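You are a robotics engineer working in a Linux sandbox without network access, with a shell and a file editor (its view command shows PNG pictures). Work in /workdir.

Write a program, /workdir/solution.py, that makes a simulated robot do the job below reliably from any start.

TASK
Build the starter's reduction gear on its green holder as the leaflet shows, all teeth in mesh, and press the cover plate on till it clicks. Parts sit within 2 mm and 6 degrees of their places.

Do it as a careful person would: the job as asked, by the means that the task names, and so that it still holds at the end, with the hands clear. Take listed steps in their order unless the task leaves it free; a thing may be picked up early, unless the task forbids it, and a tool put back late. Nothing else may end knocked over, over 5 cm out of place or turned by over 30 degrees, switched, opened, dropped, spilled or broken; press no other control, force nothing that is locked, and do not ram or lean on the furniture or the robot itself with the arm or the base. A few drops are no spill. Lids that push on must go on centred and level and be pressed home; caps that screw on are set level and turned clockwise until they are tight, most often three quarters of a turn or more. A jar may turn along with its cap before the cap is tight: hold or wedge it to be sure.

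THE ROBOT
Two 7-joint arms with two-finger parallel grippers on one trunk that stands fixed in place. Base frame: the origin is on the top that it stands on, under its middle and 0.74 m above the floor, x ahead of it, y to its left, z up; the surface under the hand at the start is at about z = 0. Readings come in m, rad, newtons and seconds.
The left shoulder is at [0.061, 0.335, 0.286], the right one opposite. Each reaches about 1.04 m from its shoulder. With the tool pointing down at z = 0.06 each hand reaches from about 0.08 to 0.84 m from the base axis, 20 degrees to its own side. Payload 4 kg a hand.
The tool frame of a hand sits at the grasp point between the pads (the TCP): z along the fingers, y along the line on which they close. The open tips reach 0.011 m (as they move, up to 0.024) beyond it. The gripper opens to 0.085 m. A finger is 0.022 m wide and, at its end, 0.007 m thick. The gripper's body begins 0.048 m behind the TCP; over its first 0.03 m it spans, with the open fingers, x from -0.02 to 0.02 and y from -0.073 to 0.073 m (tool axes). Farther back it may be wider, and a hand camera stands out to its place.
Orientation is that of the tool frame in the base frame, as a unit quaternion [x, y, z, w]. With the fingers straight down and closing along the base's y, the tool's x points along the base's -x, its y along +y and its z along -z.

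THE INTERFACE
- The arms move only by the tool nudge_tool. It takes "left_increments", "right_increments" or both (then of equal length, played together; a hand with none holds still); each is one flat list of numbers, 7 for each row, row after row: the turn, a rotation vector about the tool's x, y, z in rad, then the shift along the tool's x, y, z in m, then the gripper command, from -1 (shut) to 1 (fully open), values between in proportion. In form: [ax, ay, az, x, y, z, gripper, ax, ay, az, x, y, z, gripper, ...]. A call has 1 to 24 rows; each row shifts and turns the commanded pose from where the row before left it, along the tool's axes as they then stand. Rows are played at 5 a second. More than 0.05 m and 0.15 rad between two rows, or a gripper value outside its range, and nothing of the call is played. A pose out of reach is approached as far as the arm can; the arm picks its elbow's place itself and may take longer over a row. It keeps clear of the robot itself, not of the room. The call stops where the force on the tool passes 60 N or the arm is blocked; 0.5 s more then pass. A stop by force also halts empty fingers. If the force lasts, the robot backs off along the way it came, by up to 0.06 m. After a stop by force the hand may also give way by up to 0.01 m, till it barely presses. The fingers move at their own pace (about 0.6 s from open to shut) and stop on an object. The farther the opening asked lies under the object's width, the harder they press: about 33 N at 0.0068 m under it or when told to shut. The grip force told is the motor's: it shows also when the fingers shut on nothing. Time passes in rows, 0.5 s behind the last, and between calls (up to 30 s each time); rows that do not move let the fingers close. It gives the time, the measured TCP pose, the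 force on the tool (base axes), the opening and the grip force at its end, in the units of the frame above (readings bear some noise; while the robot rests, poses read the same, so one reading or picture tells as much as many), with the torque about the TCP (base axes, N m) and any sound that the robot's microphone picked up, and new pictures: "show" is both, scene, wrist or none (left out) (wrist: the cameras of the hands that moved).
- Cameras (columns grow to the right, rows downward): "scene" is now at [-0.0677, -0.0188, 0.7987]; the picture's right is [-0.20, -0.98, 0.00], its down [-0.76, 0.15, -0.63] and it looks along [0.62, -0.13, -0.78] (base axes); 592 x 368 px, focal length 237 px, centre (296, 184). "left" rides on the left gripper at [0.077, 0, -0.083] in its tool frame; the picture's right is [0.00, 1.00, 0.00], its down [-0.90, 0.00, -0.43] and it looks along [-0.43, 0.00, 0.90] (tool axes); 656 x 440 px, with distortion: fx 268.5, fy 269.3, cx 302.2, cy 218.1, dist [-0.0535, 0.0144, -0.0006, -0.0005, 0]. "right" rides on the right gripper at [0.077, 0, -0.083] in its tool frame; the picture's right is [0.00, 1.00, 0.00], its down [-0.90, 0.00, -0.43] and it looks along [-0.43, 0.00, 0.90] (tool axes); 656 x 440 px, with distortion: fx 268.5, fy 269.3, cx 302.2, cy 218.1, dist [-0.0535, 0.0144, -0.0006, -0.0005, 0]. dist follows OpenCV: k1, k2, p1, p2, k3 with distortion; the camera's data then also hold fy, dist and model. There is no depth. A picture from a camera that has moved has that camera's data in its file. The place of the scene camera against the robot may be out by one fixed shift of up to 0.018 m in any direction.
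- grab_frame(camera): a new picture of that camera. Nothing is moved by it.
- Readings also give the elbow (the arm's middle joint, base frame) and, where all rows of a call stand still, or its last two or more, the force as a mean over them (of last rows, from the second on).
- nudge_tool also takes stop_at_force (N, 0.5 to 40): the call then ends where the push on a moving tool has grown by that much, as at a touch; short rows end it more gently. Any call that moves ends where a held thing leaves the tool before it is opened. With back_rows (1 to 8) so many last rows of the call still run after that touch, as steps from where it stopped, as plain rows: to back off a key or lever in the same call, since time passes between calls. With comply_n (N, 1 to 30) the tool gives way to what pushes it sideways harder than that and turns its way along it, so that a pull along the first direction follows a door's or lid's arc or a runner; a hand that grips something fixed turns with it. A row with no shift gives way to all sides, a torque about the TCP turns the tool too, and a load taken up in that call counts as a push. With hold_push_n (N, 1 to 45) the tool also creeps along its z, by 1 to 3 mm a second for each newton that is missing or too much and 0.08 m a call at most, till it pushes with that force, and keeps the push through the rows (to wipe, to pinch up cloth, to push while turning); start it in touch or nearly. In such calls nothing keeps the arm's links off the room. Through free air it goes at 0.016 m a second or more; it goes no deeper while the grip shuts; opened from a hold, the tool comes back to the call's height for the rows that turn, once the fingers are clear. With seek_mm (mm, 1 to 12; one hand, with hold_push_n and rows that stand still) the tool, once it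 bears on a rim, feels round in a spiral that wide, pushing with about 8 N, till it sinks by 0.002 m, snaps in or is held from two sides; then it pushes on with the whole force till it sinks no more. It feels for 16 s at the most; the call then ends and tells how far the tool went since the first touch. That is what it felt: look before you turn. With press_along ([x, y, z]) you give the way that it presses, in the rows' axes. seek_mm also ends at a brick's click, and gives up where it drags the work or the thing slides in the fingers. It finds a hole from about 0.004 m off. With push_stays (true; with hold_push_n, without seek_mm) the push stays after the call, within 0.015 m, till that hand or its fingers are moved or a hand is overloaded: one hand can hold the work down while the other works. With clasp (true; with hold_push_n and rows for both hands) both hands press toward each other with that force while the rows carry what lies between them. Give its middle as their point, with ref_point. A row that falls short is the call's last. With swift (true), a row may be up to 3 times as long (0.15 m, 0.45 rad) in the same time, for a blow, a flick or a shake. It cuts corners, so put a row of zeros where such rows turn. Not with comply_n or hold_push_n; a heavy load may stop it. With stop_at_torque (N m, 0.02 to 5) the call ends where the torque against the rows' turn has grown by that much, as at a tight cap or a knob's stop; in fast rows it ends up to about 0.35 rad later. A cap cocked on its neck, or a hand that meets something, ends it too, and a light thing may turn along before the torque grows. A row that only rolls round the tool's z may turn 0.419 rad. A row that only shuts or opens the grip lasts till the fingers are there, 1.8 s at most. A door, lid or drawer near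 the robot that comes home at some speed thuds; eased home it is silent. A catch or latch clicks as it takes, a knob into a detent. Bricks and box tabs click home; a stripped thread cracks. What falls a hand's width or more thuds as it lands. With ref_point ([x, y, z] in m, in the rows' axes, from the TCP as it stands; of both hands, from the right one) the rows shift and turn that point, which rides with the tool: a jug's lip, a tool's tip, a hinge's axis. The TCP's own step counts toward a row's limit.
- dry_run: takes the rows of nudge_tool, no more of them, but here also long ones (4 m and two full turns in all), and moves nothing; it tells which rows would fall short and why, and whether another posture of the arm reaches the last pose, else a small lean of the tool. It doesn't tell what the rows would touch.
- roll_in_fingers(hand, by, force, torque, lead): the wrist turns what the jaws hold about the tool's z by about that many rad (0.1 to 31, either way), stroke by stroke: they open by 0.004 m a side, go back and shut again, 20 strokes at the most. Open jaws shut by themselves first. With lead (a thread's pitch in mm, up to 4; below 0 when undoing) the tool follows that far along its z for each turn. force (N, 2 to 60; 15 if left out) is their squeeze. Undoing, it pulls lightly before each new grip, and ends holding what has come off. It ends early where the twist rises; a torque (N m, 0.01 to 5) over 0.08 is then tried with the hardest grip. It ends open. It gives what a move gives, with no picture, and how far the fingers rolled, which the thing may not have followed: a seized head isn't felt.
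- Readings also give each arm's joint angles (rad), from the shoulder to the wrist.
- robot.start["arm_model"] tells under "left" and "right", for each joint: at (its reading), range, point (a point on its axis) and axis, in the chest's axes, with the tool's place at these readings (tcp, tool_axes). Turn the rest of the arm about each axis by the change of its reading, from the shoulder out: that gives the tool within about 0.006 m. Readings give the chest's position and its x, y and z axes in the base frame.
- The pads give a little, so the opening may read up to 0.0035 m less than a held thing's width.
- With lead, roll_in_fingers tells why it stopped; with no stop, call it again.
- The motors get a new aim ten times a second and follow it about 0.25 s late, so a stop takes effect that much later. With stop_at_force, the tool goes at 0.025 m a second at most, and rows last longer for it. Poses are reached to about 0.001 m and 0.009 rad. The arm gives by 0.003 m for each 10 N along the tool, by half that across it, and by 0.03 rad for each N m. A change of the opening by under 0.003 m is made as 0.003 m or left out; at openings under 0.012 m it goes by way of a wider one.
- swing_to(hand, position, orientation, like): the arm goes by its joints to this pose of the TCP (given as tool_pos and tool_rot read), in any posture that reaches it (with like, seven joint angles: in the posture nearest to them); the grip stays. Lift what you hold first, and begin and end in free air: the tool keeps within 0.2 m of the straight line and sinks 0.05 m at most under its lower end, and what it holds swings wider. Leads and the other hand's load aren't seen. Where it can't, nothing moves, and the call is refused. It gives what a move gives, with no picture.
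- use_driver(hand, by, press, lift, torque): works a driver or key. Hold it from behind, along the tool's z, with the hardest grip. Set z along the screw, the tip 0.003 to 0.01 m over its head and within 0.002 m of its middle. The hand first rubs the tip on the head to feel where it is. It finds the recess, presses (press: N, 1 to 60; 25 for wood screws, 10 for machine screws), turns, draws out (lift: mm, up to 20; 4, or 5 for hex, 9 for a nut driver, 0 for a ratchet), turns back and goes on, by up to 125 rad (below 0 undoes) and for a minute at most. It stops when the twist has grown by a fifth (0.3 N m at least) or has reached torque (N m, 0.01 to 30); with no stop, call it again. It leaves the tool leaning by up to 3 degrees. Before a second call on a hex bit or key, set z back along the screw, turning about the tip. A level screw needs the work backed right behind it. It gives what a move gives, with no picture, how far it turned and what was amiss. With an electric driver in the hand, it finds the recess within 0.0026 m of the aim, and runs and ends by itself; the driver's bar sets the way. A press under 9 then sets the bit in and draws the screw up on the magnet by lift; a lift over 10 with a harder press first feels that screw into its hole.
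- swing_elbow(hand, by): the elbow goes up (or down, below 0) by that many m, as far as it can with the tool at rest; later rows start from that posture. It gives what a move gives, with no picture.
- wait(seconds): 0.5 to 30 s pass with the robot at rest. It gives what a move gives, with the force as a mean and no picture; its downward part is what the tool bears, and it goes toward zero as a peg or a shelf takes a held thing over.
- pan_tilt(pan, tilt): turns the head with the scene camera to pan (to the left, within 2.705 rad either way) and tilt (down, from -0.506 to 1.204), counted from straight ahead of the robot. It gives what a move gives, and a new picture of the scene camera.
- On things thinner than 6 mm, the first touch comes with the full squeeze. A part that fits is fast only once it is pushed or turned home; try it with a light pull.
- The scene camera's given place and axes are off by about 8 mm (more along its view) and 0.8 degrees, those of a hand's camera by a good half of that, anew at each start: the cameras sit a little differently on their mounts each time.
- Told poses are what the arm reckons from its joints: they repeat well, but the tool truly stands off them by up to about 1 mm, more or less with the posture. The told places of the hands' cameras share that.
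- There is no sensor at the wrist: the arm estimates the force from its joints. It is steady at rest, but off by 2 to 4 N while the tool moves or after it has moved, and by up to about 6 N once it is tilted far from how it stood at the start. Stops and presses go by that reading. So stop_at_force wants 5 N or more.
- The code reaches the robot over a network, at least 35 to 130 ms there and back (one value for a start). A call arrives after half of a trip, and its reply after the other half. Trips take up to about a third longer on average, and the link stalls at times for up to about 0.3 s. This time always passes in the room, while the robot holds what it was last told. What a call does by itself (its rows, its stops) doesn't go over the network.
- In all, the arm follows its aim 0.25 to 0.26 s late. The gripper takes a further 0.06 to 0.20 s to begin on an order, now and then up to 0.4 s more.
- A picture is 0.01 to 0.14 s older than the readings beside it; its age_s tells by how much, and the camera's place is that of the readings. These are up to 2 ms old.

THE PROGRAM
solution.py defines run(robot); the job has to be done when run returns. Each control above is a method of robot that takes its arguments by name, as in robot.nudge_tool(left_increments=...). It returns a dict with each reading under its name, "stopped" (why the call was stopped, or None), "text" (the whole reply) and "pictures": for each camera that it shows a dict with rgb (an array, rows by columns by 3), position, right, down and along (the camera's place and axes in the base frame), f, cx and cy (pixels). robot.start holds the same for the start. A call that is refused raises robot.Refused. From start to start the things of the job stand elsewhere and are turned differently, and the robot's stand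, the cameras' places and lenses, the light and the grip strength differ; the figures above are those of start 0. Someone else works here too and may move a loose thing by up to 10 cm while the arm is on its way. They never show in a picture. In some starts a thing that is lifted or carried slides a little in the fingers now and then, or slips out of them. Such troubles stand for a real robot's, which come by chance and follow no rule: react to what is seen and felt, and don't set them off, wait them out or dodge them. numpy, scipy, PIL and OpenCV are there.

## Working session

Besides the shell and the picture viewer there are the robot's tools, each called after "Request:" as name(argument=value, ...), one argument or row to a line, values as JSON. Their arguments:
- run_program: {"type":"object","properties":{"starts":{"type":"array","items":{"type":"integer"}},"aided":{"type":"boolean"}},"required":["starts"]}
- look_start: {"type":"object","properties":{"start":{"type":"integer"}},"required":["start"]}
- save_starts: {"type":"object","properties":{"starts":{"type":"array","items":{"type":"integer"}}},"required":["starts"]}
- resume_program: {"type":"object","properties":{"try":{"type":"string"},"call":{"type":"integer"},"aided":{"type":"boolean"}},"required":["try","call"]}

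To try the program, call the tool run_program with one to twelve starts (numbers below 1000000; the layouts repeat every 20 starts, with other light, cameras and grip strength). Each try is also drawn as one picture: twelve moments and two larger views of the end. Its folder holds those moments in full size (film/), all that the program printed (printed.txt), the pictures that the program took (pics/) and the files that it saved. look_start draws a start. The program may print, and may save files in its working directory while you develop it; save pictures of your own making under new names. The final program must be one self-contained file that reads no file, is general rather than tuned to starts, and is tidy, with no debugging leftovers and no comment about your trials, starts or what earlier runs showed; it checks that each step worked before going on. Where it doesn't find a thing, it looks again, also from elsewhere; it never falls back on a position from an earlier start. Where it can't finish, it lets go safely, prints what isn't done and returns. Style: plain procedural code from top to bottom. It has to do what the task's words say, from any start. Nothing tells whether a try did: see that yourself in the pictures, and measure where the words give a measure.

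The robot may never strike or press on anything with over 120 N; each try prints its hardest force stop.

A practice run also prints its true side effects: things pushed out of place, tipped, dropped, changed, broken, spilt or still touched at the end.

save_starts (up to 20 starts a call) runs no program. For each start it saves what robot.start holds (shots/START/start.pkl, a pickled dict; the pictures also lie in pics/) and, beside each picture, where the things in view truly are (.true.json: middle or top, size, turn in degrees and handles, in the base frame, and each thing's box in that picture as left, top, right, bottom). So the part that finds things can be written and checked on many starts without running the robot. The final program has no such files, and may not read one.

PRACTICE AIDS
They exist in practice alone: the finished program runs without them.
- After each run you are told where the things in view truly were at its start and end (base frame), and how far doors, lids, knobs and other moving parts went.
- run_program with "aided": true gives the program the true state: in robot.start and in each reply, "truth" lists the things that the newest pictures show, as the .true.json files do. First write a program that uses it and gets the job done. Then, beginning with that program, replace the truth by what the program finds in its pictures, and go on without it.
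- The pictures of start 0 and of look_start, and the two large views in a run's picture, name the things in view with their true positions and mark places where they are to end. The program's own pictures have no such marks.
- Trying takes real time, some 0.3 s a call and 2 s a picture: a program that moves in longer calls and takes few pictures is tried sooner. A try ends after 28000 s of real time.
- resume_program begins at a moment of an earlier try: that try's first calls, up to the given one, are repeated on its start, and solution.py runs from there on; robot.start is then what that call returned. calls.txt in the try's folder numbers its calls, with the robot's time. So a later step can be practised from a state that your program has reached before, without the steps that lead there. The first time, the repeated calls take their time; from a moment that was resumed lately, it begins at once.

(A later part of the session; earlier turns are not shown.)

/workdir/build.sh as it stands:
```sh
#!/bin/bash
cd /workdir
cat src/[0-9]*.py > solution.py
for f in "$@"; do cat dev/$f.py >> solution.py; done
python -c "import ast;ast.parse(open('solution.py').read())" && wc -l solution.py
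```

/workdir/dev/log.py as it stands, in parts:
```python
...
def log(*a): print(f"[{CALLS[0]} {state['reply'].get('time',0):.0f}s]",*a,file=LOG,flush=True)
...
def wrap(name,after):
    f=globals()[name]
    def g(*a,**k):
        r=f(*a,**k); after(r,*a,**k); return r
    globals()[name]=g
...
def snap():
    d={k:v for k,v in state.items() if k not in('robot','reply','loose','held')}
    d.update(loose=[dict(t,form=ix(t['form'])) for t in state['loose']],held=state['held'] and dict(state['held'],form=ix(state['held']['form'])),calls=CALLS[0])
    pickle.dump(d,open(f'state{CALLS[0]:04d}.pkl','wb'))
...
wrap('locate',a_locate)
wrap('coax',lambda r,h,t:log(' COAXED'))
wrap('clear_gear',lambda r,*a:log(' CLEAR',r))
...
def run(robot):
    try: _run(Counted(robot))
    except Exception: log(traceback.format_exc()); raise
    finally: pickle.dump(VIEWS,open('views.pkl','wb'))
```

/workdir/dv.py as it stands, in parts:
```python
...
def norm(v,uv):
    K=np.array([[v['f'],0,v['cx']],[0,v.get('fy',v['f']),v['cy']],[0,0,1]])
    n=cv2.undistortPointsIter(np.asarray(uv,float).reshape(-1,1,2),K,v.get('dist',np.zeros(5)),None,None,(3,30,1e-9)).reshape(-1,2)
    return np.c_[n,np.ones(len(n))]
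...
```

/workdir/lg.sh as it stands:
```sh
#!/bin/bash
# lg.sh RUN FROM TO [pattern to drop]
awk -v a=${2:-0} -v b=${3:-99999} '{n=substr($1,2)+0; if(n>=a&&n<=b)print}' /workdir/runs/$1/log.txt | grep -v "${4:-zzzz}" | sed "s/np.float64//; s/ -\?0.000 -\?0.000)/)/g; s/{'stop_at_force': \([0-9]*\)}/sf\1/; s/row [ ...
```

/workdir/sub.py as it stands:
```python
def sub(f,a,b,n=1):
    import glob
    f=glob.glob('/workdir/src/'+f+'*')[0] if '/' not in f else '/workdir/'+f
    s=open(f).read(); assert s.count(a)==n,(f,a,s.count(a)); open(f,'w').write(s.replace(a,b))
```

```bash
cd /workdir; cat > e.py <<'EOF'
from sub import sub
sub('47',"np.linalg.norm(thing['place'][:2]) > 60","thing['place'][0] > -40")
sub('60',"for view in views]) > 0.2:","for view in views]) > 0.18:")
EOF
python e.py; python - <<'EOF'
import re
s=open('/workdir/dev/log.py').read()
s=s.replace("if k not in('robot','reply','loose','held')","if k not in('robot','reply','loose','held','trail')")
s=s.replace("wrap('coax'","wrap('covers',lambda r,t,v:log('  covers %.2f'%r))\nwrap('coax'")
open('/workdir/dev/log.py','w').write(s)
s=open('/workdir/dev/drop.py').read()
s=re.sub(r"_rng=.*?; _plan","_rng=np.random.default_rng(); _plan",s)
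open('/workdir/dev/drop.py','w').write(s)
EOF
./build.sh log drop; python -m pyflakes src/*.py 2>/dev/null | head -0; python - <<'EOF'
import subprocess
print(subprocess.run('cat src/[0-9]*.py > /tmp/all.py; python -m pyflakes /tmp/all.py',shell=True,capture_output=True,text=True,cwd='/workdir'))
EOF
```

```text
1826 solution.py
CompletedProcess(args='cat src/[0-9]*.py > /tmp/all.py; python -m pyflakes /tmp/all.py', returncode=1, stdout='', stderr='
python3.13: No module named pyflakes\n')
```

```bash
cd /workdir; cat > chk.py <<'EOF'
import dis,builtins,types,sys,re
src=open('/workdir/solution.py').read()
import os; os.chdir('/tmp'); g={}; code=compile(src,'solution.py','exec'); exec(code,g); used=set()
def walk(c):
    for i in dis.get_instructions(c):
        if i.opname in('LOAD_GLOBAL','LOAD_NAME'):
            used.add(i.argval)
            if i.argval not in g and not hasattr(builtins,i.argval) and i.argval not in c.co_names[:0] and i.opname=='LOAD_GLOBAL': print('UNDEFINED',i.argval,'in',c.co_name)
    for k in c.co_consts:
        if isinstance(k,types.CodeType): walk(k)
walk(code)
print('unused:',[n for n in g if n not in used and not n.startswith('_') and n!='run'])
print('long lines:',sum(len(l)>120 for l in src.split('\n')))
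EOF
python chk.py
```

```text
unused: []
long lines: 39
```

Request:
run_program(
  starts=[40,41,42,43,44,45,46,47,48,49,50,51],
  aided=true,
)

```text
start 40: the program ran to its end; ended at 1269 s after 746 calls; force stops 0; side effects: none; picture: runs/040_start40/film.png
truly, at the start (base frame, m): gear case middle [0.328, 0.108, 0.022], turned -125.0 degrees; planet carrier middle [0.504, 0.296, 0.04], turned 7.0 degrees; ring gear middle [0.463, 0.056, 0.007], turned -96.0 degrees; sun gear middle [0.463, 0.144, 0.08], turned -95.0 degrees; planet bush middle [0.37, -0.158, 0.006], turned -1.0 degrees; planet gear middle [0.467, -0.048, 0.006], turned 75.0 degrees; planet bush middle [0.322, -0.183, 0.006], turned -165.0 degrees; planet gear middle [0.243, -0.255, 0.006], turned -161.0 degrees; gear damper middle [0.26, -0.311, 0.007], turned 170.0 degrees; planet gear middle [0.406, -0.19, 0.006], turned 170.0 degrees; cover plate middle [0.462, -0.367, 0.007], turned -30.0 degrees; wooden shaft block middle [0.466, 0.184, 0.032], turned -95.0 degrees; gear leaflet middle [0.625, -0.002, 0.133], turned -91.0 degrees; end cover middle [0.462, 0.435, 0.024], turned -100.0 degrees; blue regulator middle [0.352, 0.421, 0.01], turned -102.0 degrees
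truly, at the end (base frame, m): gear case middle [0.364, -0.04, 0.07], turned -90.0 degrees; planet carrier middle [0.357, -0.04, 0.051], turned 8.0 degrees; ring gear middle [0.352, -0.04, 0.085], turned -90.0 degrees; sun gear middle [0.357, -0.04, 0.094], turned -99.0 degrees; gear damper middle [0.378, -0.003, 0.085], turned 60.0 degrees; planet bush middle [0.375, -0.047, 0.083], turned -3.0 degrees; planet gear middle [0.343, -0.052, 0.083], turned 63.0 degrees; gear damper middle [0.378, -0.077, 0.085], turned -60.0 degrees; planet bush middle [0.354, -0.021, 0.083], turned -165.0 degrees; planet gear middle [0.354, -0.021, 0.083], turned -156.0 degrees; gear damper middle [0.314, -0.04, 0.085], turned -180.0 degrees; planet bush middle [0.342, -0.052, 0.083], turned -76.0 degrees; planet gear middle [0.375, -0.047, 0.083], turned 165.0 degrees; cover plate middle [0.357, -0.04, 0.099], turned -34.0 degrees; bearing sleeve middle [0.277, 0.625, 0.005], turned -90.0 degrees; large bearing middle [0.347, 0.625, 0.006], turned -90.0 degrees
The gear is built and its cover clicked on.

start 41: the program crashed; ended at 990 s after 610 calls; force stops 0; side effects: none; picture: runs/040_start41/film.png
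truly, at the start (base frame, m): gear case middle [0.18, 0.183, 0.022], turned 150.0 degrees; planet carrier middle [0.212, -0.004, 0.04], turned 59.0 degrees; ring gear middle [0.321, 0.269, 0.007], turned -98.0 degrees; sun gear middle [0.462, 0.161, 0.08], turned -91.0 degrees; gear damper middle [0.339, 0.166, 0.007], turned 83.0 degrees; planet bush middle [0.309, 0.092, 0.006], turned 163.0 degrees; planet gear middle [0.227, -0.251, 0.006], turned 38.0 degrees; gear damper middle [0.477, -0.059, 0.007], turned -94.0 degrees; planet bush middle [0.289, -0.289, 0.006], turned 58.0 degrees; planet gear middle [0.356, -0.137, 0.006], turned 19.0 degrees; planet bush middle [0.455, -0.231, 0.006], turned 30.0 degrees; planet gear middle [0.311, -0.202, 0.006], turned -24.0 degrees; cover plate middle [0.409, -0.369, 0.007], turned 88.0 degrees; wooden shaft block middle [0.462, 0.2, 0.032], turned -91.0 degrees; gear leaflet middle [0.619, -0.023, 0.133], turned -94.0 degrees; end cover middle [0.462, 0.435, 0.024], turned -100.0 degrees
truly, at the end (base frame, m): gear case middle [0.364, -0.04, 0.07], turned -90.0 degrees; planet carrier middle [0.357, -0.04, 0.051], turned 45.0 degrees; ring gear middle [0.352, -0.04, 0.085], turned -90.0 degrees; sun gear middle [0.462, 0.161, 0.08], turned -111.0 degrees; gear damper middle [0.379, -0.003, 0.085], turned -120.0 degrees; planet bush middle [0.344, -0.027, 0.083], turned 161.0 degrees; planet gear middle [0.352, -0.058, 0.083], turned 43.0 degrees; gear damper middle [0.314, -0.04, 0.085], turned 0.0 degrees; planet bush middle [0.352, -0.058, 0.083], turned 58.0 degrees; planet gear middle [0.375, -0.035, 0.083], turned 24.0 degrees; gear damper middle [0.378, -0.077, 0.085], turned -60.0 degrees; planet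 bush middle [0.375, -0.035, 0.083], turned 28.0 degrees; planet gear middle [0.344, -0.027, 0.083], turned -14.0 degrees; cover plate middle [0.409, -0.369, 0.007], turned 88.0 degrees; wooden shaft block middle [0.462, 0.2, 0.032], turned -91.0 degrees; gear leaflet middle [0.619, -0.023, 0.133], turned -94.0 degrees
Traceback (most recent call last):
  File "solution.py", line 1801, in run
    try: _run(Counted(robot))
         ~~~~^^^^^^^^^^^^^^^^
  File "solution.py", line 1721, in run
    finish()
    ~~~~~~^^
  File "solution.py", line 1707, in finish
    while missing() and build_in(missing()[0]):
                        ~~~~~~~~^^^^^^^^^^^^^^
  File "solution.py", line 1812, in build_in
    return _bi_drop(kind)
  File "solution.py", line 1798, in build_in
    snap(); r=_bi(k); log('BUILT',k,r,'real %.0f'%(time.time()-T0)); return r
              ~~~^^^
  File "solution.py", line 1691, in build_in
    look_about(kind, last_seen)
    ~~~~~~~~~~^^^^^^^^^^^^^^^^^
  File "solution.py", line 1746, in g
    r=f(*a,**k); after(r,*a,**k); return r
  File "solution.py", line 1241, in look_about
    state['suspects'] = strangers(kind, views, spot, 260)
                        ~~~~~~~~~^^^^^^^^^^^^^^^^^^^^^^^^
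  File "solution.py", line 1134, in strangers
    things = [thing for thing in things if ground(shape, thing['place']) is not None and not listed(thing, state['loose'])
                                           ~~~~~~^^^^^^^^^^^^^^^^^^^^^^^
  File "solution.py", line 881, in ground
    return 0 if np.linalg.norm(state.get('block', xy)[:2] - xy) < 160 else None
                               ~~~~~~~~~~~~~~~~~~~~~~~~~~~^~~~
ValueError: operands could not be broadcast together with shapes (2,) (3,)

start 42: the program ran to its end; ended at 1545 s after 843 calls; force stops 0; side effects: none; picture: runs/040_start42/film.png
truly, at the start (base frame, m): gear case middle [0.2, 0.2, 0.022], turned 123.0 degrees; planet carrier middle [0.432, 0.046, 0.04], turned -109.0 degrees; ring gear middle [0.304, 0.353, 0.007], turned -180.0 degrees; sun gear middle [0.418, 0.166, 0.08], turned -55.0 degrees; planet bush middle [0.204, -0.233, 0.006], turned -29.0 degrees; planet gear middle [0.054, -0.067, 0.006], turned 136.0 degrees; planet bush middle [0.21, 0.013, 0.006], turned 5.0 degrees; planet gear middle [0.094, -0.184, 0.006], turned 122.0 degrees; gear damper middle [0.275, 0.103, 0.007], turned -57.0 degrees; planet gear middle [0.309, -0.2, 0.006], turned 85.0 degrees; cover plate middle [0.41, -0.168, 0.007], turned -71.0 degrees; wooden shaft block middle [0.395, 0.198, 0.032], turned -55.0 degrees; gear leaflet middle [0.581, 0.001, 0.133], turned -89.0 degrees; end cover middle [0.412, 0.485, 0.024], turned -100.0 degrees
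truly, at the end (base frame, m): gear case middle [0.314, 0.01, 0.07], turned -90.0 degrees; planet carrier middle [0.307, 0.01, 0.051], turned -151.0 degrees; ring gear middle [0.304, 0.353, 0.007], turned -180.0 degrees; sun gear middle [0.418, 0.166, 0.08], turned -55.0 degrees; planet gear middle [0.054, -0.067, 0.006], turned 136.0 degrees; planet gear middle [0.094, -0.184, 0.006], turned 122.0 degrees; gear damper middle [0.118, 0.186, 0.007], turned 0.0 degrees; planet gear middle [0.309, -0.2, 0.006], turned 85.0 degrees; cover plate middle [0.41, -0.168, 0.007], turned -71.0 degrees; bearing sleeve middle [0.227, 0.675, 0.005], turned -90.0 degrees; housing nut middle [0.195, 0.615, 0.006], turned -90.0 degrees; housing nut middle [0.242, 0.62, 0.006], turned -90.0 degrees; large bearing middle [0.297, 0.675, 0.006], turned -90.0 degrees; housing nut middle [0.199, 0.57, 0.006], turned -90.0 degrees; housing nut middle [0.247, 0.575, 0.006], turned -90.0 degrees; small bearing middle [0.302, 0.61, 0.004], turned -90.0 degrees
Not done, still to be built in: damper, ring, bush, bush, bush, planet, planet, planet, sun, cover

start 43: the program ran to its end; ended at 813 s after 481 calls; force stops 0; side effects: none; picture: runs/040_start43/film.png
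truly, at the start (base frame, m): gear case middle [0.263, 0.201, 0.022], turned -47.0 degrees; planet carrier middle [0.485, 0.06, 0.04], turned 80.0 degrees; ring gear middle [0.28, 0.367, 0.007], turned -83.0 degrees; sun gear middle [0.473, 0.227, 0.08], turned -82.0 degrees; planet gear middle [0.263, -0.073, 0.006], turned 106.0 degrees; gear damper middle [0.266, -0.167, 0.007], turned 96.0 degrees; planet bush middle [0.432, 0.096, 0.006], turned 92.0 degrees; planet gear middle [0.382, 0.107, 0.006], turned 179.0 degrees; planet bush middle [0.474, -0.09, 0.006], turned -41.0 degrees; planet gear middle [0.26, 0.021, 0.006], turned -136.0 degrees; cover plate middle [0.397, -0.195, 0.007], turned 132.0 degrees; gear leaflet middle [0.632, 0.041, 0.133], turned -90.0 degrees; wooden shaft block middle [0.467, 0.266, 0.032], turned -82.0 degrees; end cover middle [0.462, 0.485, 0.024], turned -100.0 degrees; blue regulator middle [0.352, 0.471, 0.01], turned -102.0 degrees; terminal bush middle [0.297, 0.49, 0.012], turned -90.0 degrees
truly, at the end (base frame, m): 
Not done, still to be built in: damper, damper, damper, ring, bush, bush, bush, planet, planet, planet, sun, cover

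start 44: the program ran to its end; ended at 998 s after 590 calls; force stops 0; side effects: none; picture: runs/040_start44/film.png
truly, at the start (base frame, m): gear case middle [0.196, 0.156, 0.022], turned 41.0 degrees; planet carrier middle [0.454, 0.368, 0.04], turned -97.0 degrees; ring gear middle [0.36, 0.345, 0.007], turned 3.0 degrees; sun gear middle [0.424, 0.178, 0.08], turned -117.0 degrees; gear damper middle [0.353, -0.222, 0.007], turned -108.0 degrees; planet gear middle [0.309, -0.213, 0.006], turned 59.0 degrees; planet bush middle [0.274, -0.165, 0.006], turned 66.0 degrees; planet gear middle [0.522, -0.268, 0.006], turned 51.0 degrees; gear damper middle [0.354, -0.132, 0.007], turned -139.0 degrees; planet gear middle [0.262, -0.068, 0.006], turned 58.0 degrees; cover plate middle [0.446, -0.079, 0.007], turned 60.0 degrees; wooden shaft block middle [0.442, 0.213, 0.032], turned -117.0 degrees; gear leaflet middle [0.631, 0.06, 0.133], turned -90.0 degrees
truly, at the end (base frame, m): gear case middle [0.364, 0.06, 0.07], turned -90.0 degrees; planet carrier middle [0.357, 0.06, 0.051], turned -108.0 degrees; ring gear middle [0.359, 0.055, 0.085], turned 30.0 degrees; sun gear middle [0.357, 0.06, 0.094], turned -113.0 degrees; gear damper middle [0.314, 0.06, 0.085], turned 180.0 degrees; gear damper middle [0.378, 0.097, 0.085], turned -120.0 degrees; gear damper middle [0.379, 0.022, 0.085], turned -59.0 degrees; cover plate middle [0.357, 0.06, 0.099], turned 65.0 degrees; bearing sleeve middle [0.277, 0.725, 0.005], turned -90.0 degrees; large bearing middle [0.347, 0.725, 0.006], turned -90.0 degrees; small bearing middle [0.352, 0.66, 0.004], turned -90.0 degrees; terminal bush middle [0.297, 0.54, 0.012], turned -90.0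 degrees; brush box middle [0.35, 0.588, 0.01], turned -75.0 degrees; orange t-shirt middle [0.342, -0.845, 0.002], its own corners (two of the hem, then the upper outer ends) [[0.103, -1.218, 0.002], [0.6, -1.205, 0.002], [0.699, -0.653, 0.001], [-0.025, -0.672, 0.001]], the middle of its top edge [0.334, -0.531, 0.002], 100% lying open; blue regulator middle [0.352, 0.521, 0.01], turned -102.0 degrees; small rectifier middle [0.464, 0.677, 0.01], turned -80.0 degrees
The gear is built and its cover clicked on.

start 45: the program ran to its end; ended at 1015 s after 649 calls; force stops 0; side effects: none; picture: runs/040_start45/film.png
truly, at the start (base frame, m): gear case middle [0.198, 0.125, 0.022], turned 0.0 degrees; planet carrier middle [0.333, 0.14, 0.04], turned -177.0 degrees; ring gear middle [0.205, 0.311, 0.007], turned -29.0 degrees; sun gear middle [0.424, 0.184, 0.08], turned -99.0 degrees; gear damper middle [0.226, -0.115, 0.007], turned -77.0 degrees; planet bush middle [0.138, -0.194, 0.006], turned -154.0 degrees; gear damper middle [0.439, 0.028, 0.007], turned -120.0 degrees; planet bush middle [0.27, -0.117, 0.006], turned 6.0 degrees; planet gear middle [0.395, -0.222, 0.006], turned -58.0 degrees; gear damper middle [0.328, -0.13, 0.007], turned -154.0 degrees; planet bush middle [0.227, -0.228, 0.006], turned 7.0 degrees; planet gear middle [0.315, -0.085, 0.006], turned -19.0 degrees; cover plate middle [0.22, -0.351, 0.007], turned 165.0 degrees; gear leaflet middle [0.581, 0.01, 0.133], turned -90.0 degrees; wooden shaft block middle [0.43, 0.223, 0.032], turned -99.0 degrees
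truly, at the end (base frame, m): gear case middle [0.314, 0.011, 0.07], turned -90.0 degrees; ring gear middle [0.302, 0.011, 0.085], turned -90.0 degrees; sun gear middle [0.307, 0.01, 0.094], turned -105.0 degrees; gear damper middle [0.329, 0.048, 0.085], turned -120.0 degrees; gear damper middle [0.329, -0.027, 0.085], turned -60.0 degrees; gear damper middle [0.264, 0.011, 0.085], turned 0.0 degrees; cover plate middle [0.307, 0.011, 0.099], turned 163.0 degrees; bearing sleeve middle [0.227, 0.675, 0.005], turned -90.0 degrees; large bearing middle [0.297, 0.675, 0.006], turned -90.0 degrees; small bearing middle [0.302, 0.61, 0.004], turned -90.0 degrees; brush box middle [0.3, 0.538, 0.01], turned -75.0 degrees; terminal bush middle [0.247, 0.49, 0.012], turned -90.0 degrees; orange t-shirt middle [0.292, -0.895, 0.002], its own corners (two of the hem, then the upper outer ends) [[0.053, -1.268, 0.002], [0.55, -1.255, 0.002], [0.649, -0.703, 0.001], [-0.075, -0.722, 0.001]], the middle of its top edge [0.284, -0.581, 0.002], 100% lying open; small rectifier middle [0.414, 0.627, 0.01], turned -80.0 degrees; blue regulator middle [0.302, 0.471, 0.01], turned -102.0 degrees; end cover middle [0.412, 0.485, 0.024], turned -100.0 degrees
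The gear is built and its cover clicked on.

start 46: the program crashed; ended at 1016 s after 599 calls; force stops 0; side effects: none; picture: runs/040_start46/film.png
truly, at the start (base frame, m): gear case middle [0.297, 0.106, 0.022], turned -50.0 degrees; planet carrier middle [0.363, 0.32, 0.04], turned -75.0 degrees; ring gear middle [0.176, 0.292, 0.007], turned 65.0 degrees; sun gear middle [0.455, 0.168, 0.08], turned -100.0 degrees; planet bush middle [0.474, 0.046, 0.006], turned 57.0 degrees; planet gear middle [0.241, -0.112, 0.006], turned 73.0 degrees; gear damper middle [0.493, -0.049, 0.007], turned 129.0 degrees; planet bush middle [0.452, -0.299, 0.006], turned 44.0 degrees; planet gear middle [0.179, -0.03, 0.006], turned 13.0 degrees; planet bush middle [0.367, -0.128, 0.006], turned -146.0 degrees; planet gear middle [0.107, -0.256, 0.006], turned 179.0 degrees; cover plate middle [0.451, -0.148, 0.007], turned -103.0 degrees; wooden shaft block middle [0.461, 0.207, 0.032], turned -100.0 degrees; gear leaflet middle [0.624, -0.025, 0.133], turned -92.0 degrees; end cover middle [0.462, 0.435, 0.024], turned -100.0 degrees; blue regulator middle [0.352, 0.421, 0.01], turned -102.0 degrees
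truly, at the end (base frame, m): gear case middle [0.364, -0.04, 0.07], turned -90.0 degrees; planet carrier middle [0.357, -0.04, 0.051], turned -69.0 degrees; ring gear middle [0.36, -0.044, 0.085], turned 30.0 degrees; sun gear middle [0.455, 0.168, 0.08], turned -100.0 degrees; gear damper middle [0.379, -0.077, 0.085], turned 120.0 degrees; planet bush middle [0.375, -0.034, 0.083], turned 58.0 degrees; planet gear middle [0.354, -0.058, 0.083], turned 75.0 degrees; gear damper middle [0.314, -0.04, 0.085], turned 180.0 degrees; planet bush middle [0.343, -0.029, 0.083], turned 38.0 degrees; planet gear middle [0.343, -0.029, 0.083], turned 15.0 degrees; gear damper middle [0.379, -0.003, 0.085], turned 61.0 degrees; planet bush middle [0.354, -0.058, 0.083], turned -141.0 degrees; planet gear middle [0.375, -0.033, 0.083], turned 179.0 degrees; cover plate middle [0.451, -0.148, 0.007], turned -103.0 degrees; wooden shaft block middle [0.461, 0.207, 0.032], turned -100.0 degrees; gear leaflet middle [0.624, -0.025, 0.133], turned -92.0 degrees
Traceback (most recent call last):
  File "solution.py", line 1801, in run
    try: _run(Counted(robot))
         ~~~~^^^^^^^^^^^^^^^^
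  File "solution.py", line 1721, in run
    finish()
    ~~~~~~^^
  File "solution.py", line 1707, in finish
    while missing() and build_in(missing()[0]):
                        ~~~~~~~~^^^^^^^^^^^^^^
  File "solution.py", line 1812, in build_in
    return _bi_drop(kind)
  File "solution.py", line 1798, in build_in
    snap(); r=_bi(k); log('BUILT',k,r,'real %.0f'%(time.time()-T0)); return r
              ~~~^^^
  File "solution.py", line 1691, in build_in
    look_about(kind, last_seen)
    ~~~~~~~~~~^^^^^^^^^^^^^^^^^
  File "solution.py", line 1746, in g
    r=f(*a,**k); after(r,*a,**k); return r
  File "solution.py", line 1241, in look_about
    state['suspects'] = strangers(kind, views, spot, 260)
                        ~~~~~~~~~^^^^^^^^^^^^^^^^^^^^^^^^
  File "solution.py", line 1134, in strangers
    things = [thing for thing in things if ground(shape, thing['place']) is not None and not listed(thing, state['loose'])
                                           ~~~~~~^^^^^^^^^^^^^^^^^^^^^^^
  File "solution.py", line 881, in ground
    return 0 if np.linalg.norm(state.get('block', xy)[:2] - xy) < 160 else None
                               ~~~~~~~~~~~~~~~~~~~~~~~~~~~^~~~
ValueError: operands could not be broadcast together with shapes (2,) (3,)

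start 47: the program ran to its end; ended at 1128 s after 678 calls; force stops 0; side effects: none; picture: runs/040_start47/film.png
truly, at the start (base frame, m): gear case middle [0.302, 0.065, 0.022], turned 95.0 degrees; planet carrier middle [0.176, 0.064, 0.04], turned -45.0 degrees; ring gear middle [0.201, 0.184, 0.007], turned 171.0 degrees; sun gear middle [0.417, 0.105, 0.08], turned -90.0 degrees; gear damper middle [0.437, -0.195, 0.007], turned 33.0 degrees; planet bush middle [0.399, 0.039, 0.006], turned 157.0 degrees; planet gear middle [0.107, -0.114, 0.006], turned 57.0 degrees; gear damper middle [0.205, -0.255, 0.007], turned -163.0 degrees; planet bush middle [0.179, -0.022, 0.006], turned 74.0 degrees; planet gear middle [0.502, -0.34, 0.006], turned 43.0 degrees; gear damper middle [0.311, -0.203, 0.007], turned 110.0 degrees; planet bush middle [0.184, -0.36, 0.006], turned -40.0 degrees; planet gear middle [0.193, -0.127, 0.006], turned -177.0 degrees; cover plate middle [0.372, -0.28, 0.007], turned -97.0 degrees; gear leaflet middle [0.577, -0.055, 0.133], turned -90.0 degrees; wooden shaft block middle [0.417, 0.145, 0.032], turned -90.0 degrees
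truly, at the end (base frame, m): gear case middle [0.314, -0.09, 0.07], turned -90.0 degrees; planet carrier middle [0.307, -0.09, 0.051], turned -169.0 degrees; ring gear middle [0.309, -0.085, 0.085], turned 150.0 degrees; sun gear middle [0.307, -0.09, 0.094], turned -109.0 degrees; gear damper middle [0.264, -0.09, 0.085], turned 0.0 degrees; planet bush middle [0.289, -0.084, 0.083], turned 7.0 degrees; planet gear middle [0.289, -0.084, 0.083], turned 56.0 degrees; gear damper middle [0.328, -0.053, 0.085], turned -120.0 degrees; planet bush middle [0.321, -0.078, 0.083], turned 81.0 degrees; gear damper middle [0.329, -0.127, 0.085], turned 120.0 degrees; planet bush middle [0.31, -0.109, 0.083], turned -31.0 degrees; planet gear middle [0.321, -0.078, 0.083], turned -171.0 degrees; cover plate middle [0.307, -0.09, 0.099], turned -103.0 degrees; bearing sleeve middle [0.227, 0.575, 0.005], turned -90.0 degrees; large bearing middle [0.297, 0.575, 0.006], turned -90.0 degrees; housing nut middle [0.242, 0.52, 0.006], turned -90.0 degrees
The gear is built and its cover clicked on.

start 48: the program crashed; ended at 1152 s after 698 calls; force stops 0; side effects: none; picture: runs/040_start48/film.png
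truly, at the start (base frame, m): gear case middle [0.242, 0.154, 0.022], turned -129.0 degrees; planet carrier middle [0.422, 0.016, 0.018], turned -169.0 degrees; ring gear middle [0.177, 0.32, 0.007], turned -126.0 degrees; sun gear middle [0.427, 0.241, 0.08], turned -81.0 degrees; gear damper middle [0.464, -0.296, 0.007], turned 173.0 degrees; planet bush middle [0.399, -0.102, 0.006], turned 150.0 degrees; planet gear middle [0.172, -0.163, 0.006], turned -97.0 degrees; gear damper middle [0.407, 0.087, 0.007], turned 109.0 degrees; planet bush middle [0.243, -0.095, 0.006], turned 74.0 degrees; planet gear middle [0.208, -0.211, 0.006], turned -163.0 degrees; gear damper middle [0.328, -0.353, 0.007], turned -144.0 degrees; planet bush middle [0.382, -0.239, 0.006], turned 155.0 degrees; planet gear middle [0.322, -0.1, 0.006], turned 152.0 degrees; cover plate middle [0.133, -0.069, 0.007], turned -11.0 degrees; wooden shaft block middle [0.42, 0.28, 0.032], turned -81.0 degrees; gear leaflet middle [0.581, 0.01, 0.133], turned -90.0 degrees
truly, at the end (base frame, m): gear case middle [0.314, 0.01, 0.07], turned -90.0 degrees; planet carrier middle [0.307, 0.01, 0.051], turned -172.0 degrees; ring gear middle [0.302, 0.01, 0.085], turned -90.0 degrees; sun gear middle [0.394, 0.096, 0.008], turned 33.0 degrees; gear damper middle [0.329, -0.027, 0.085], turned 120.0 degrees; planet bush middle [0.31, -0.008, 0.083], turned 150.0 degrees; planet gear middle [0.289, 0.017, 0.083], turned -96.0 degrees; gear damper middle [0.264, 0.01, 0.085], turned -180.0 degrees; planet bush middle [0.322, 0.021, 0.083], turned 74.0 degrees; planet gear middle [0.309, -0.008, 0.083], turned -13.0 degrees; gear damper middle [0.328, 0.048, 0.085], turned -120.0 degrees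; planet bush middle [0.289, 0.017, 0.083], turned 157.0 degrees; planet gear middle [0.322, 0.021, 0.083], turned 146.0 degrees; cover plate middle [0.133, -0.069, 0.007], turned -11.0 degrees; wooden shaft block middle [0.42, 0.28, 0.032], turned -81.0 degrees; gear leaflet middle [0.581, 0.01, 0.133], turned -90.0 degrees
Traceback (most recent call last):
  File "solution.py", line 1801, in run
    try: _run(Counted(robot))
         ~~~~^^^^^^^^^^^^^^^^
  File "solution.py", line 1721, in run
    finish()
    ~~~~~~^^
  File "solution.py", line 1707, in finish
    while missing() and build_in(missing()[0]):
                        ~~~~~~~~^^^^^^^^^^^^^^
  File "solution.py", line 1812, in build_in
    return _bi_drop(kind)
  File "solution.py", line 1798, in build_in
    snap(); r=_bi(k); log('BUILT',k,r,'real %.0f'%(time.time()-T0)); return r
              ~~~^^^
  File "solution.py", line 1691, in build_in
    look_about(kind, last_seen)
    ~~~~~~~~~~^^^^^^^^^^^^^^^^^
  File "solution.py", line 1746, in g
    r=f(*a,**k); after(r,*a,**k); return r
  File "solution.py", line 1241, in look_about
    state['suspects'] = strangers(kind, views, spot, 260)
                        ~~~~~~~~~^^^^^^^^^^^^^^^^^^^^^^^^
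  File "solution.py", line 1134, in strangers
    things = [thing for thing in things if ground(shape, thing['place']) is not None and not listed(thing, state['loose'])
                                           ~~~~~~^^^^^^^^^^^^^^^^^^^^^^^
  File "solution.py", line 881, in ground
    return 0 if np.linalg.norm(state.get('block', xy)[:2] - xy) < 160 else None
                               ~~~~~~~~~~~~~~~~~~~~~~~~~~~^~~~
ValueError: operands could not be broadcast together with shapes (2,) (3,)

start 49: the program crashed; ended at 1877 s after 967 calls; force stops 0; side effects: none; picture: runs/040_start49/film.png
truly, at the start (base frame, m): gear case middle [0.135, 0.025, 0.022], turned 172.0 degrees; planet carrier middle [0.368, 0.278, 0.043], turned -132.0 degrees; ring gear middle [0.172, 0.255, 0.007], turned -99.0 degrees; sun gear middle [0.337, 0.169, 0.08], turned -97.0 degrees; gear damper middle [0.471, 0.12, 0.007], turned 107.0 degrees; planet bush middle [0.422, 0.125, 0.006], turned -70.0 degrees; planet gear middle [0.264, -0.202, 0.006], turned 70.0 degrees; gear damper middle [0.492, 0.067, 0.007], turned -41.0 degrees; planet gear middle [0.414, 0.083, 0.006], turned 58.0 degrees; gear damper middle [0.372, 0.063, 0.007], turned 9.0 degrees; planet bush middle [0.261, -0.158, 0.006], turned -29.0 degrees; planet gear middle [0.228, -0.254, 0.006], turned -142.0 degrees; cover plate middle [0.401, -0.218, 0.007], turned 21.0 degrees; wooden shaft block middle [0.341, 0.209, 0.032], turned -97.0 degrees; gear leaflet middle [0.626, -0.036, 0.133], turned -89.0 degrees; end cover middle [0.462, 0.435, 0.024], turned -100.0 degrees
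truly, at the end (base frame, m): gear case middle [0.364, -0.04, 0.07], turned -90.0 degrees; planet carrier middle [0.357, -0.04, 0.051], turned 15.0 degrees; ring gear middle [0.352, -0.04, 0.085], turned -90.0 degrees; sun gear middle [0.337, 0.169, 0.08], turned -98.0 degrees; planet gear middle [0.375, -0.045, 0.083], turned 58.0 degrees; cover plate middle [0.401, -0.218, 0.007], turned 21.0 degrees; bearing sleeve middle [0.277, 0.625, 0.005], turned -90.0 degrees; housing nut middle [0.245, 0.565, 0.006], turned -90.0 degrees; housing nut middle [0.292, 0.57, 0.006], turned -90.0 degrees; large bearing middle [0.347, 0.625, 0.006], turned -90.0 degrees; housing nut middle [0.249, 0.52, 0.006], turned -90.0 degrees; housing nut middle [0.297, 0.525, 0.006], turned -90.0 degrees; small bearing middle [0.352, 0.56, 0.004], turned -90.0 degrees; terminal nut middle [0.247, 0.455, 0.005], turned -90.0 degrees; brush box middle [0.35, 0.488, 0.01], turned -75.0 degrees; drive end housing middle [0.297, 0.977, 0.05], turned -82.0 degrees
Traceback (most recent call last):
  File "solution.py", line 1801, in run
    try: _run(Counted(robot))
         ~~~~^^^^^^^^^^^^^^^^
  File "solution.py", line 1721, in run
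    finish()
    ~~~~~~^^
  File "solution.py", line 1707, in finish
    while missing() and build_in(missing()[0]):
                        ~~~~~~~~^^^^^^^^^^^^^^
  File "solution.py", line 1812, in build_in
    return _bi_drop(kind)
  File "solution.py", line 1798, in build_in
    snap(); r=_bi(k); log('BUILT',k,r,'real %.0f'%(time.time()-T0)); return r
              ~~~^^^
  File "solution.py", line 1676, in build_in
    plan, surveys = take_stock(wide=surveys > 0), surveys + 1
                    ~~~~~~~~~~^^^^^^^^^^^^^^^^^^
  File "solution.py", line 1746, in g
    r=f(*a,**k); after(r,*a,**k); return r
  File "solution.py", line 1229, in take_stock
    state['suspects'] = strangers(missing()[0], views, centre, half)
                        ~~~~~~~~~^^^^^^^^^^^^^^^^^^^^^^^^^^^^^^^^^^^
  File "solution.py", line 1134, in strangers
    things = [thing for thing in things if ground(shape, thing['place']) is not None and not listed(thing, state['loose'])
                                           ~~~~~~^^^^^^^^^^^^^^^^^^^^^^^
  File "solution.py", line 881, in ground
    return 0 if np.linalg.norm(state.get('block', xy)[:2] - xy) < 160 else None
                               ~~~~~~~~~~~~~~~~~~~~~~~~~~~^~~~
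ValueError: operands could not be broadcast together with shapes (2,) (3,)

start 50: the program ran to its end; ended at 1252 s after 711 calls; force stops 0; side effects: none; picture: runs/040_start50/film.png
truly, at the start (base frame, m): gear case middle [0.254, 0.086, 0.022], turned 68.0 degrees; planet carrier middle [0.101, 0.14, 0.04], turned -164.0 degrees; ring gear middle [0.228, 0.221, 0.007], turned -164.0 degrees; sun gear middle [0.483, 0.155, 0.08], turned -90.0 degrees; gear damper middle [0.412, 0.082, 0.007], turned -131.0 degrees; planet bush middle [0.247, -0.131, 0.006], turned -76.0 degrees; planet gear middle [0.359, 0.067, 0.006], turned -28.0 degrees; gear damper middle [0.366, -0.192, 0.007], turned -175.0 degrees; planet gear middle [0.209, -0.391, 0.006], turned 49.0 degrees; gear damper middle [0.339, -0.134, 0.007], turned 84.0 degrees; planet bush middle [0.277, -0.343, 0.006], turned 114.0 degrees; planet gear middle [0.248, -0.243, 0.006], turned 172.0 degrees; cover plate middle [0.374, -0.29, 0.007], turned -72.0 degrees; gear leaflet middle [0.631, -0.04, 0.133], turned -90.0 degrees; wooden shaft block middle [0.483, 0.195, 0.032], turned -90.0 degrees
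truly, at the end (base frame, m): gear case middle [0.364, -0.04, 0.07], turned -90.0 degrees; planet carrier middle [0.358, -0.04, 0.051], turned -169.0 degrees; ring gear middle [0.36, -0.035, 0.085], turned 151.0 degrees; sun gear middle [0.358, -0.039, 0.094], turned -86.0 degrees; gear damper middle [0.379, -0.002, 0.085], turned -120.0 degrees; planet bush middle [0.372, -0.027, 0.083], turned -60.0 degrees; planet gear middle [0.362, -0.058, 0.083], turned -22.0 degrees; gear damper middle [0.314, -0.04, 0.085], turned -180.0 degrees; planet bush middle [0.361, -0.058, 0.083], turned -1.0 degrees; planet gear middle [0.34, -0.034, 0.083], turned 39.0 degrees; gear damper middle [0.379, -0.076, 0.085], turned 120.0 degrees; planet bush middle [0.34, -0.033, 0.083], turned 119.0 degrees; planet gear middle [0.372, -0.028, 0.083], turned 110.0 degrees; cover plate middle [0.357, -0.04, 0.099], turned -71.0 degrees; bearing sleeve middle [0.277, 0.625, 0.005], turned -90.0 degrees; housing nut middle [0.245, 0.565, 0.006], turned -90.0 degrees
The gear is built and its cover clicked on.

start 51: the program ran to its end; ended at 1885 s after 991 calls; force stops 0; side effects: none; picture: runs/040_start51/film.png
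truly, at the start (base frame, m): gear case middle [0.087, 0.167, 0.022], turned 118.0 degrees; planet carrier middle [0.335, 0.354, 0.04], turned 108.0 degrees; ring gear middle [0.169, 0.029, 0.007], turned -178.0 degrees; sun gear middle [0.302, 0.127, 0.08], turned -90.0 degrees; gear damper middle [0.262, -0.111, 0.007], turned -55.0 degrees; planet bush middle [0.389, -0.247, 0.006], turned 118.0 degrees; planet gear middle [0.439, 0.172, 0.006], turned 41.0 degrees; planet bush middle [0.399, -0.126, 0.006], turned 123.0 degrees; planet gear middle [0.407, 0.105, 0.006], turned 127.0 degrees; gear damper middle [0.35, -0.087, 0.007], turned -86.0 degrees; planet bush middle [0.271, -0.19, 0.006], turned 3.0 degrees; planet gear middle [0.434, -0.257, 0.006], turned 29.0 degrees; cover plate middle [0.28, -0.323, 0.007], turned -156.0 degrees; end cover middle [0.412, 0.485, 0.024], turned -100.0 degrees; blue regulator middle [0.302, 0.471, 0.01], turned -102.0 degrees; gear leaflet middle [0.581, 0.01, 0.133], turned -90.0 degrees
truly, at the end (base frame, m): gear case middle [0.314, 0.01, 0.07], turned -89.0 degrees; planet carrier middle [0.307, 0.01, 0.051], turned 102.0 degrees; ring gear middle [0.31, 0.014, 0.085], turned 151.0 degrees; planet gear middle [0.313, 0.027, 0.083], turned 35.0 degrees; planet gear middle [0.264, 0.09, 0.006], turned 168.0 degrees; planet gear middle [0.32, -0.003, 0.083], turned 32.0 degrees; cover plate middle [0.28, -0.323, 0.007], turned -156.0 degrees; bearing sleeve middle [0.227, 0.675, 0.005], turned -90.0 degrees; large bearing middle [0.297, 0.675, 0.006], turned -90.0 degrees; housing nut middle [0.199, 0.57, 0.006], turned -90.0 degrees; housing nut middle [0.247, 0.575, 0.006], turned -90.0 degrees; small bearing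 middle [0.302, 0.61, 0.004], turned -90.0 degrees; terminal nut middle [0.197, 0.505, 0.005], turned -90.0 degrees; brush box middle [0.3, 0.538, 0.01], turned -75.0 degrees; terminal bush middle [0.247, 0.49, 0.012], turned -90.0 degrees; orange t-shirt middle [0.292, -0.895, 0.002], its own corners (two of the hem, then the upper outer ends) [[0.053, -1.268, 0.002], [0.55, -1.255, 0.002], [0.649, -0.703, 0.001], [-0.075, -0.722, 0.001]], the middle of its top edge [0.284, -0.581, 0.002], 100% lying open
Not done, still to be built in: planet, sun, cover
```

```bash
cd /workdir; cat > ev.sh <<'EOF'
#!/bin/bash
# ev.sh RUN [FROM TO]: only the unusual events
W=400 ./lg.sh $1 ${2:-0} ${3:-99999} "DRY\|covers" | grep "DROPPED\|left the tool\|ABOUT\|LOCATE\|CLEAR\|COAXED\|PUT DOWN\|BUILT.*False\|grasp False\|insert False\|seen [a-z]* 0.[0-4]\|press False\|None$\|askew\|lying\|blank\|STOCK [A-Z]" | sed 's/STOCK \([A-Za-z]*\).*/STOCK \1/; s/ e (.*) F \[[^]]*\]//; s/{} *the held thing left the tool.*/SLIP/; s/ -\?0\.00[0-9] -\?0\.00[0-9])/)/g; s/\([0-9]\)\.[0-9] /\1 /g; s/  */ /g' | tail -n +2 | cut -c1-${W:-130}
EOF
chmod +x ev.sh; for s in 42 43; do echo == $s; ./ev.sh 040_start$s | head -60; done
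```

```text
== 42
[92] grasp False w 63 None
[94] revisit carrier (431 46 -0 | 1.805) -> None
[99] ABOUT (431 46 -0 | 1.805) carrier-lying(465,81)0.53 suspects 
[100] choose carrier-lying (right, (451 74 37 | -2.689 0.600 0.000), 0, 51.6, 63.6, deep 8.0)
[102] revisit carrier-lying (464 81 -1 | 3.594) -> None
[107] ABOUT (464 81 -1 | 3.594) suspects (455,76)
[113] LOCATE carrier 0.56 [468.48 85.09 35.33] tilt 137 TRUE [([0.469, 0.085, 0.037], 137)]
[114] choose carrier-askew (right, (469 81 57 | -2.553 0.750 -0.219), 1, (11.7), np.float64(24.2), deep 9.3)
[131] PUT DOWN [130.42 150 46.73]
[139] ABOUT (130 150 46 | ) carrier-lying(112,148)0.54 suspects 
[140] choose carrier-lying (right, (129 147 36 | -0.037 0.800 -0.000), 0, 51.6, 63.6, deep 8.0)
[143] revisit carrier-lying (111 148 -0 | 6.246) -> (carrier-lying, (112 148 -1 | 6.250), (0.62))
[144] choose carrier-lying (right, (129 147 36 | -0.034 0.800 0.000), 0, 51.6, 63.6, deep 8.0)
[184] DROPPED damper seat (265 28 143 | -2.741) w 8.4
[192] LOCATE damper 0.13 [294.47 38.94 100.95] tilt 85 TRUE []
[192] CLEAR False
[197] ABOUT (265 28 143 | -2.741) damper(51,-116)0.79 damper(181,-87)0.66 damper(206,450)0.62 damper-lying(219,36)0.73 suspects (4
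[198] choose damper-lying (right, (216 35 27 | -2.657 0.300 0.000), 2, 16.2, 28.2, deep 4.4)
[200] revisit damper-lying (218 36 -0 | 3.626) -> (damper-lying, (218 36 -0 | 3.630), (0.78))
[201] choose damper-lying (right, (216 35 27 | -2.653 0.300 0.000), 2, 16.2, 28.2, deep 4.4)
[217] PUT DOWN None
[218] choose damper-lying (right, (207 220 26 | -3.142 0.800 0.000), 1, 16.2, 28.2, deep 2.0)
[220] revisit damper-lying (221 220 -0 | 3.142) -> (damper-lying, (221 220 -0 | 3.153), (0.84))
[221] choose damper-lying (right, (207 220 26 | -3.130 0.800 0.000), 1, 16.2, 28.2, deep 2.0)
[237] PUT DOWN None
[251] play move r (225 36 142 | -1.568) w 0 SLIP
[259] LOCATE damper 0.11 [290 31.25 74.88] tilt 97 TRUE []
[259] CLEAR False
[264] ABOUT (225 36 142 | -1.568) damper(51,-116)0.79 damper(181,-87)0.66 damper(206,450)0.62 damper-lying(130,64)0.77 damper-lyin
[265] choose damper-lying (right, (129 64 26 | -2.517), 2, 14.2, 26.2, deep 5.0)
[267] revisit damper-lying (129 64 -0 | 2.195) -> (damper-lying, (129 64 -0 | 5.343), (0.76))
[268] choose damper-lying (right, (137 53 26 | -0.940 0.800 -0.000), 1, 16.2, 28.2, deep 2.0)
[285] PUT DOWN None
[288] revisit damper (116 185 -0 | 0.000) -> (damper-blank, (115 185 -0 | 3.107), (0.86))
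[289] choose damper-blank (right, (125 184 28 | -0.035 0.800 0.000), 2, 15.2, 27.2, deep 6.5)
[306] PUT DOWN None
[307] choose damper-blank (right, (126 185 28 | -0.000 0.800 -0.000), 2, 15.2, 27.2, deep 6.5)
[309] revisit damper-blank (116 185 -0 | 3.142) -> (damper-blank, (116 185 -0 | 3.144), (0.83))
[310] choose damper-blank (right, (126 185 28 | 0.002 0.800 0.000), 2, 15.2, 27.2, deep 6.5)
[326] PUT DOWN None
[327] choose damper-blank (right, (126 185 28 | -0.000 0.800 -0.000), 2, 15.2, 27.2, deep 6.5)
[329] revisit damper-blank (116 185 -0 | 3.142) -> (damper-blank, (116 184 -0 | 3.146), (0.81))
[330] choose damper-blank (right, (126 184 28 | 0.005 0.800 0.000), 2, 15.2, 27.2, deep 6.5)
[346] PUT DOWN None
[347] choose damper-blank (right, (126 185 28 | -0.000 0.800 -0.000), 2, 15.2, 27.2, deep 6.5)
[349] revisit damper-blank (116 185 -0 | 3.142) -> (damper-blank, (116 185 -0 | 3.157), (0.83))
[350] choose damper-blank (right, (126 185 28 | 0.015 0.800 -0.000), 2, 15.2, 27.2, deep 6.5)
[366] PUT DOWN None
[367] choose damper-blank (right, (126 185 28 | -0.000 0.800 -0.000), 2, 15.2, 27.2, deep 6.5)
[369] revisit damper-blank (116 185 -0 | 3.142) -> (damper-blank, (116 184 -0 | 3.160), (0.83))
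[370] choose damper-blank (right, (106 184 28 | 0.019 -0.800 -0.000), 2, 15.2, 27.2, deep 6.5)
[386] PUT DOWN None
[387] choose damper-blank (right, (126 185 28 | -0.000 0.800 -0.000), 2, 15.2, 27.2, deep 6.5)
[389] revisit damper-blank (116 185 -0 | 3.142) -> (damper-blank, (117 186 -0 | 3.144), (0.84))
[390] choose damper-blank (right, (127 186 28 | 0.002 0.800 0.000), 2, 15.2, 27.2, deep 6.5)
[408] PUT DOWN None
[409] choose damper-blank (right, (126 185 28 | -0.000 0.800 -0.000), 2, 15.2, 27.2, deep 6.5)
[411] revisit damper-blank (116 185 -0 | 3.142) -> (damper-blank, (117 186 -0 | 3.121), (0.79))
[412] choose damper-blank (right, (127 186 28 | -0.021 0.800 0.000), 2, 15.2, 27.2, deep 6.5)
[428] PUT DOWN None
== 43
[70] DROPPED case seat (292 72 166 | -3.591) w 0.0
[78] LOCATE case 0.04 [310.26 97.01 104.35] tilt 43 TRUE []
[78] CLEAR False
[83] ABOUT (292 72 166 | -3.591) case(265,164)0.74 suspects 
[158] play move r (313 10 142 | -1.574) w 0 SLIP
[166] LOCATE damper 0.11 [343.06 39.66 84.57] tilt 161 TRUE [([0.283, -0.019, 0.007], 0)]
[166] CLEAR False
[172] ABOUT (313 10 142 | -1.574) damper(266,-163)0.82 damper(189,-296)0.65 damper(257,451)0.70 damper(284,-17)0.74 damper-blank(4
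[188] play move l (265 -166 143 | 3.280) w 0 SLIP
[196] ABOUT (265 -166 143 | 3.280) damper(189,-296)0.65 damper(257,451)0.70 damper(284,-17)0.74 damper-blank(491,245)0.45 damper(1
[199] revisit damper (191 -175 -1 | 1.644) -> (damper-blank, (190 -175 -1 | 1.673), (0.83))
[200] choose damper-blank (left, (189 -165 28 | 1.673 0.800 0.000), 2, 15.2, 27.2, deep 6.5)
[217] PUT DOWN None
[218] choose damper-blank (left, (202 -154 28 | 1.571 0.800 0.000), 2, 15.2, 27.2, deep 6.5)
[220] revisit damper-blank (202 -165 -1 | 1.571) -> (damper-blank, (201 -165 -1 | 1.554), (0.94))
[221] choose damper-blank (left, (201 -155 28 | 1.554 0.800 0.000), 2, 15.2, 27.2, deep 6.5)
[237] PUT DOWN None
[238] choose damper-blank (left, (202 -154 28 | 1.571 0.800 0.000), 2, 15.2, 27.2, deep 6.5)
[240] revisit damper-blank (202 -165 -1 | 1.571) -> (damper-blank, (201 -165 -1 | 1.553), (0.97))
[241] choose damper-blank (left, (201 -155 28 | 1.553 0.800 0.000), 2, 15.2, 27.2, deep 6.5)
[257] PUT DOWN None
[258] choose damper-blank (left, (202 -154 28 | 1.571 0.800 0.000), 2, 15.2, 27.2, deep 6.5)
[260] revisit damper-blank (202 -165 -1 | 1.571) -> (damper-blank, (202 -165 -1 | 1.551), (0.93))
[261] choose damper-blank (left, (202 -155 28 | 1.551 0.800 0.000), 2, 15.2, 27.2, deep 6.5)
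[277] PUT DOWN None
[278] choose damper-blank (left, (202 -154 28 | 1.571 0.800 0.000), 2, 15.2, 27.2, deep 6.5)
[280] revisit damper-blank (202 -165 -1 | 1.571) -> (damper-blank, (201 -165 -1 | 1.560), (0.94))
[281] choose damper-blank (left, (201 -155 28 | 1.560 0.800 -0.000), 2, 15.2, 27.2, deep 6.5)
[297] PUT DOWN None
[298] choose damper-blank (left, (202 -154 28 | 1.571 0.800 0.000), 2, 15.2, 27.2, deep 6.5)
[300] revisit damper-blank (202 -165 -1 | 1.571) -> (damper-blank, (202 -165 -1 | 1.569), (0.92))
[301] choose damper-blank (left, (202 -154 28 | 1.569 0.800 0.000), 2, 15.2, 27.2, deep 6.5)
[317] PUT DOWN None
[318] choose damper-blank (left, (202 -154 28 | 1.571 0.800 0.000), 2, 15.2, 27.2, deep 6.5)
[320] revisit damper-blank (202 -165 -1 | 1.571) -> (damper-blank, (202 -165 -1 | 1.564), (0.95))
[321] choose damper-blank (left, (202 -154 28 | 1.564 0.800 -0.000), 2, 15.2, 27.2, deep 6.5)
[337] PUT DOWN None
[338] choose damper-blank (left, (202 -154 28 | 1.571 0.800 0.000), 2, 15.2, 27.2, deep 6.5)
[340] revisit damper-blank (202 -165 -1 | 1.571) -> (damper-blank, (202 -165 -1 | 1.563), (0.95))
[341] choose damper-blank (left, (202 -155 28 | 1.563 0.800 0.000), 2, 15.2, 27.2, deep 6.5)
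[358] PUT DOWN None
[359] choose damper-blank (left, (202 -154 28 | 1.571 0.800 0.000), 2, 15.2, 27.2, deep 6.5)
[361] revisit damper-blank (202 -165 -1 | 1.571) -> (damper-blank, (201 -165 -1 | 1.554), (0.94))
[362] choose damper-blank (left, (201 -155 28 | 1.554 0.800 -0.000), 2, 15.2, 27.2, deep 6.5)
[378] PUT DOWN None
[379] choose damper-blank (left, (202 -154 28 | 1.571 0.800 -0.000), 2, 15.2, 27.2, deep 6.5)
[381] revisit damper-blank (202 -165 -1 | 4.712) -> (damper-blank, (202 -166 -1 | 1.563), (0.93))
[382] choose damper-blank (left, (202 -156 28 | 1.563 0.800 0.000), 2, 15.2, 27.2, deep 6.5)
[398] PUT DOWN None
[399] choose damper-blank (left, (202 -154 28 | 1.571 0.800 0.000), 2, 15.2, 27.2, deep 6.5)
[401] revisit damper-blank (202 -165 -1 | 1.571) -> (damper-blank, (201 -165 -1 | 1.578), (0.97))
[402] choose damper-blank (left, (201 -155 28 | 1.578 0.800 0.000), 2, 15.2, 27.2, deep 6.5)
[418] PUT DOWN None
[419] choose damper-blank (left, (202 -154 28 | 1.571 0.800 0.000), 2, 15.2, 27.2, deep 6.5)
[421] revisit damper-blank (202 -165 -1 | 1.571) -> (damper-blank, (202 -165 -1 | 1.568), (0.97))
[422] choose damper-blank (left, (202 -155 28 | 1.568 0.800 0.000), 2, 15.2, 27.2, deep 6.5)
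[438] PUT DOWN None
[439] choose damper-blank (left, (202 -154 28 | 1.571 0.800 0.000), 2, 15.2, 27.2, deep 6.5)
[441] revisit damper-blank (202 -165 -1 | 1.571) -> (damper-blank, (202 -165 -1 | 1.567), (0.98))
[442] choose damper-blank (left, (202 -155 28 | 1.567 0.800 0.000), 2, 15.2, 27.2, deep 6.5)
```

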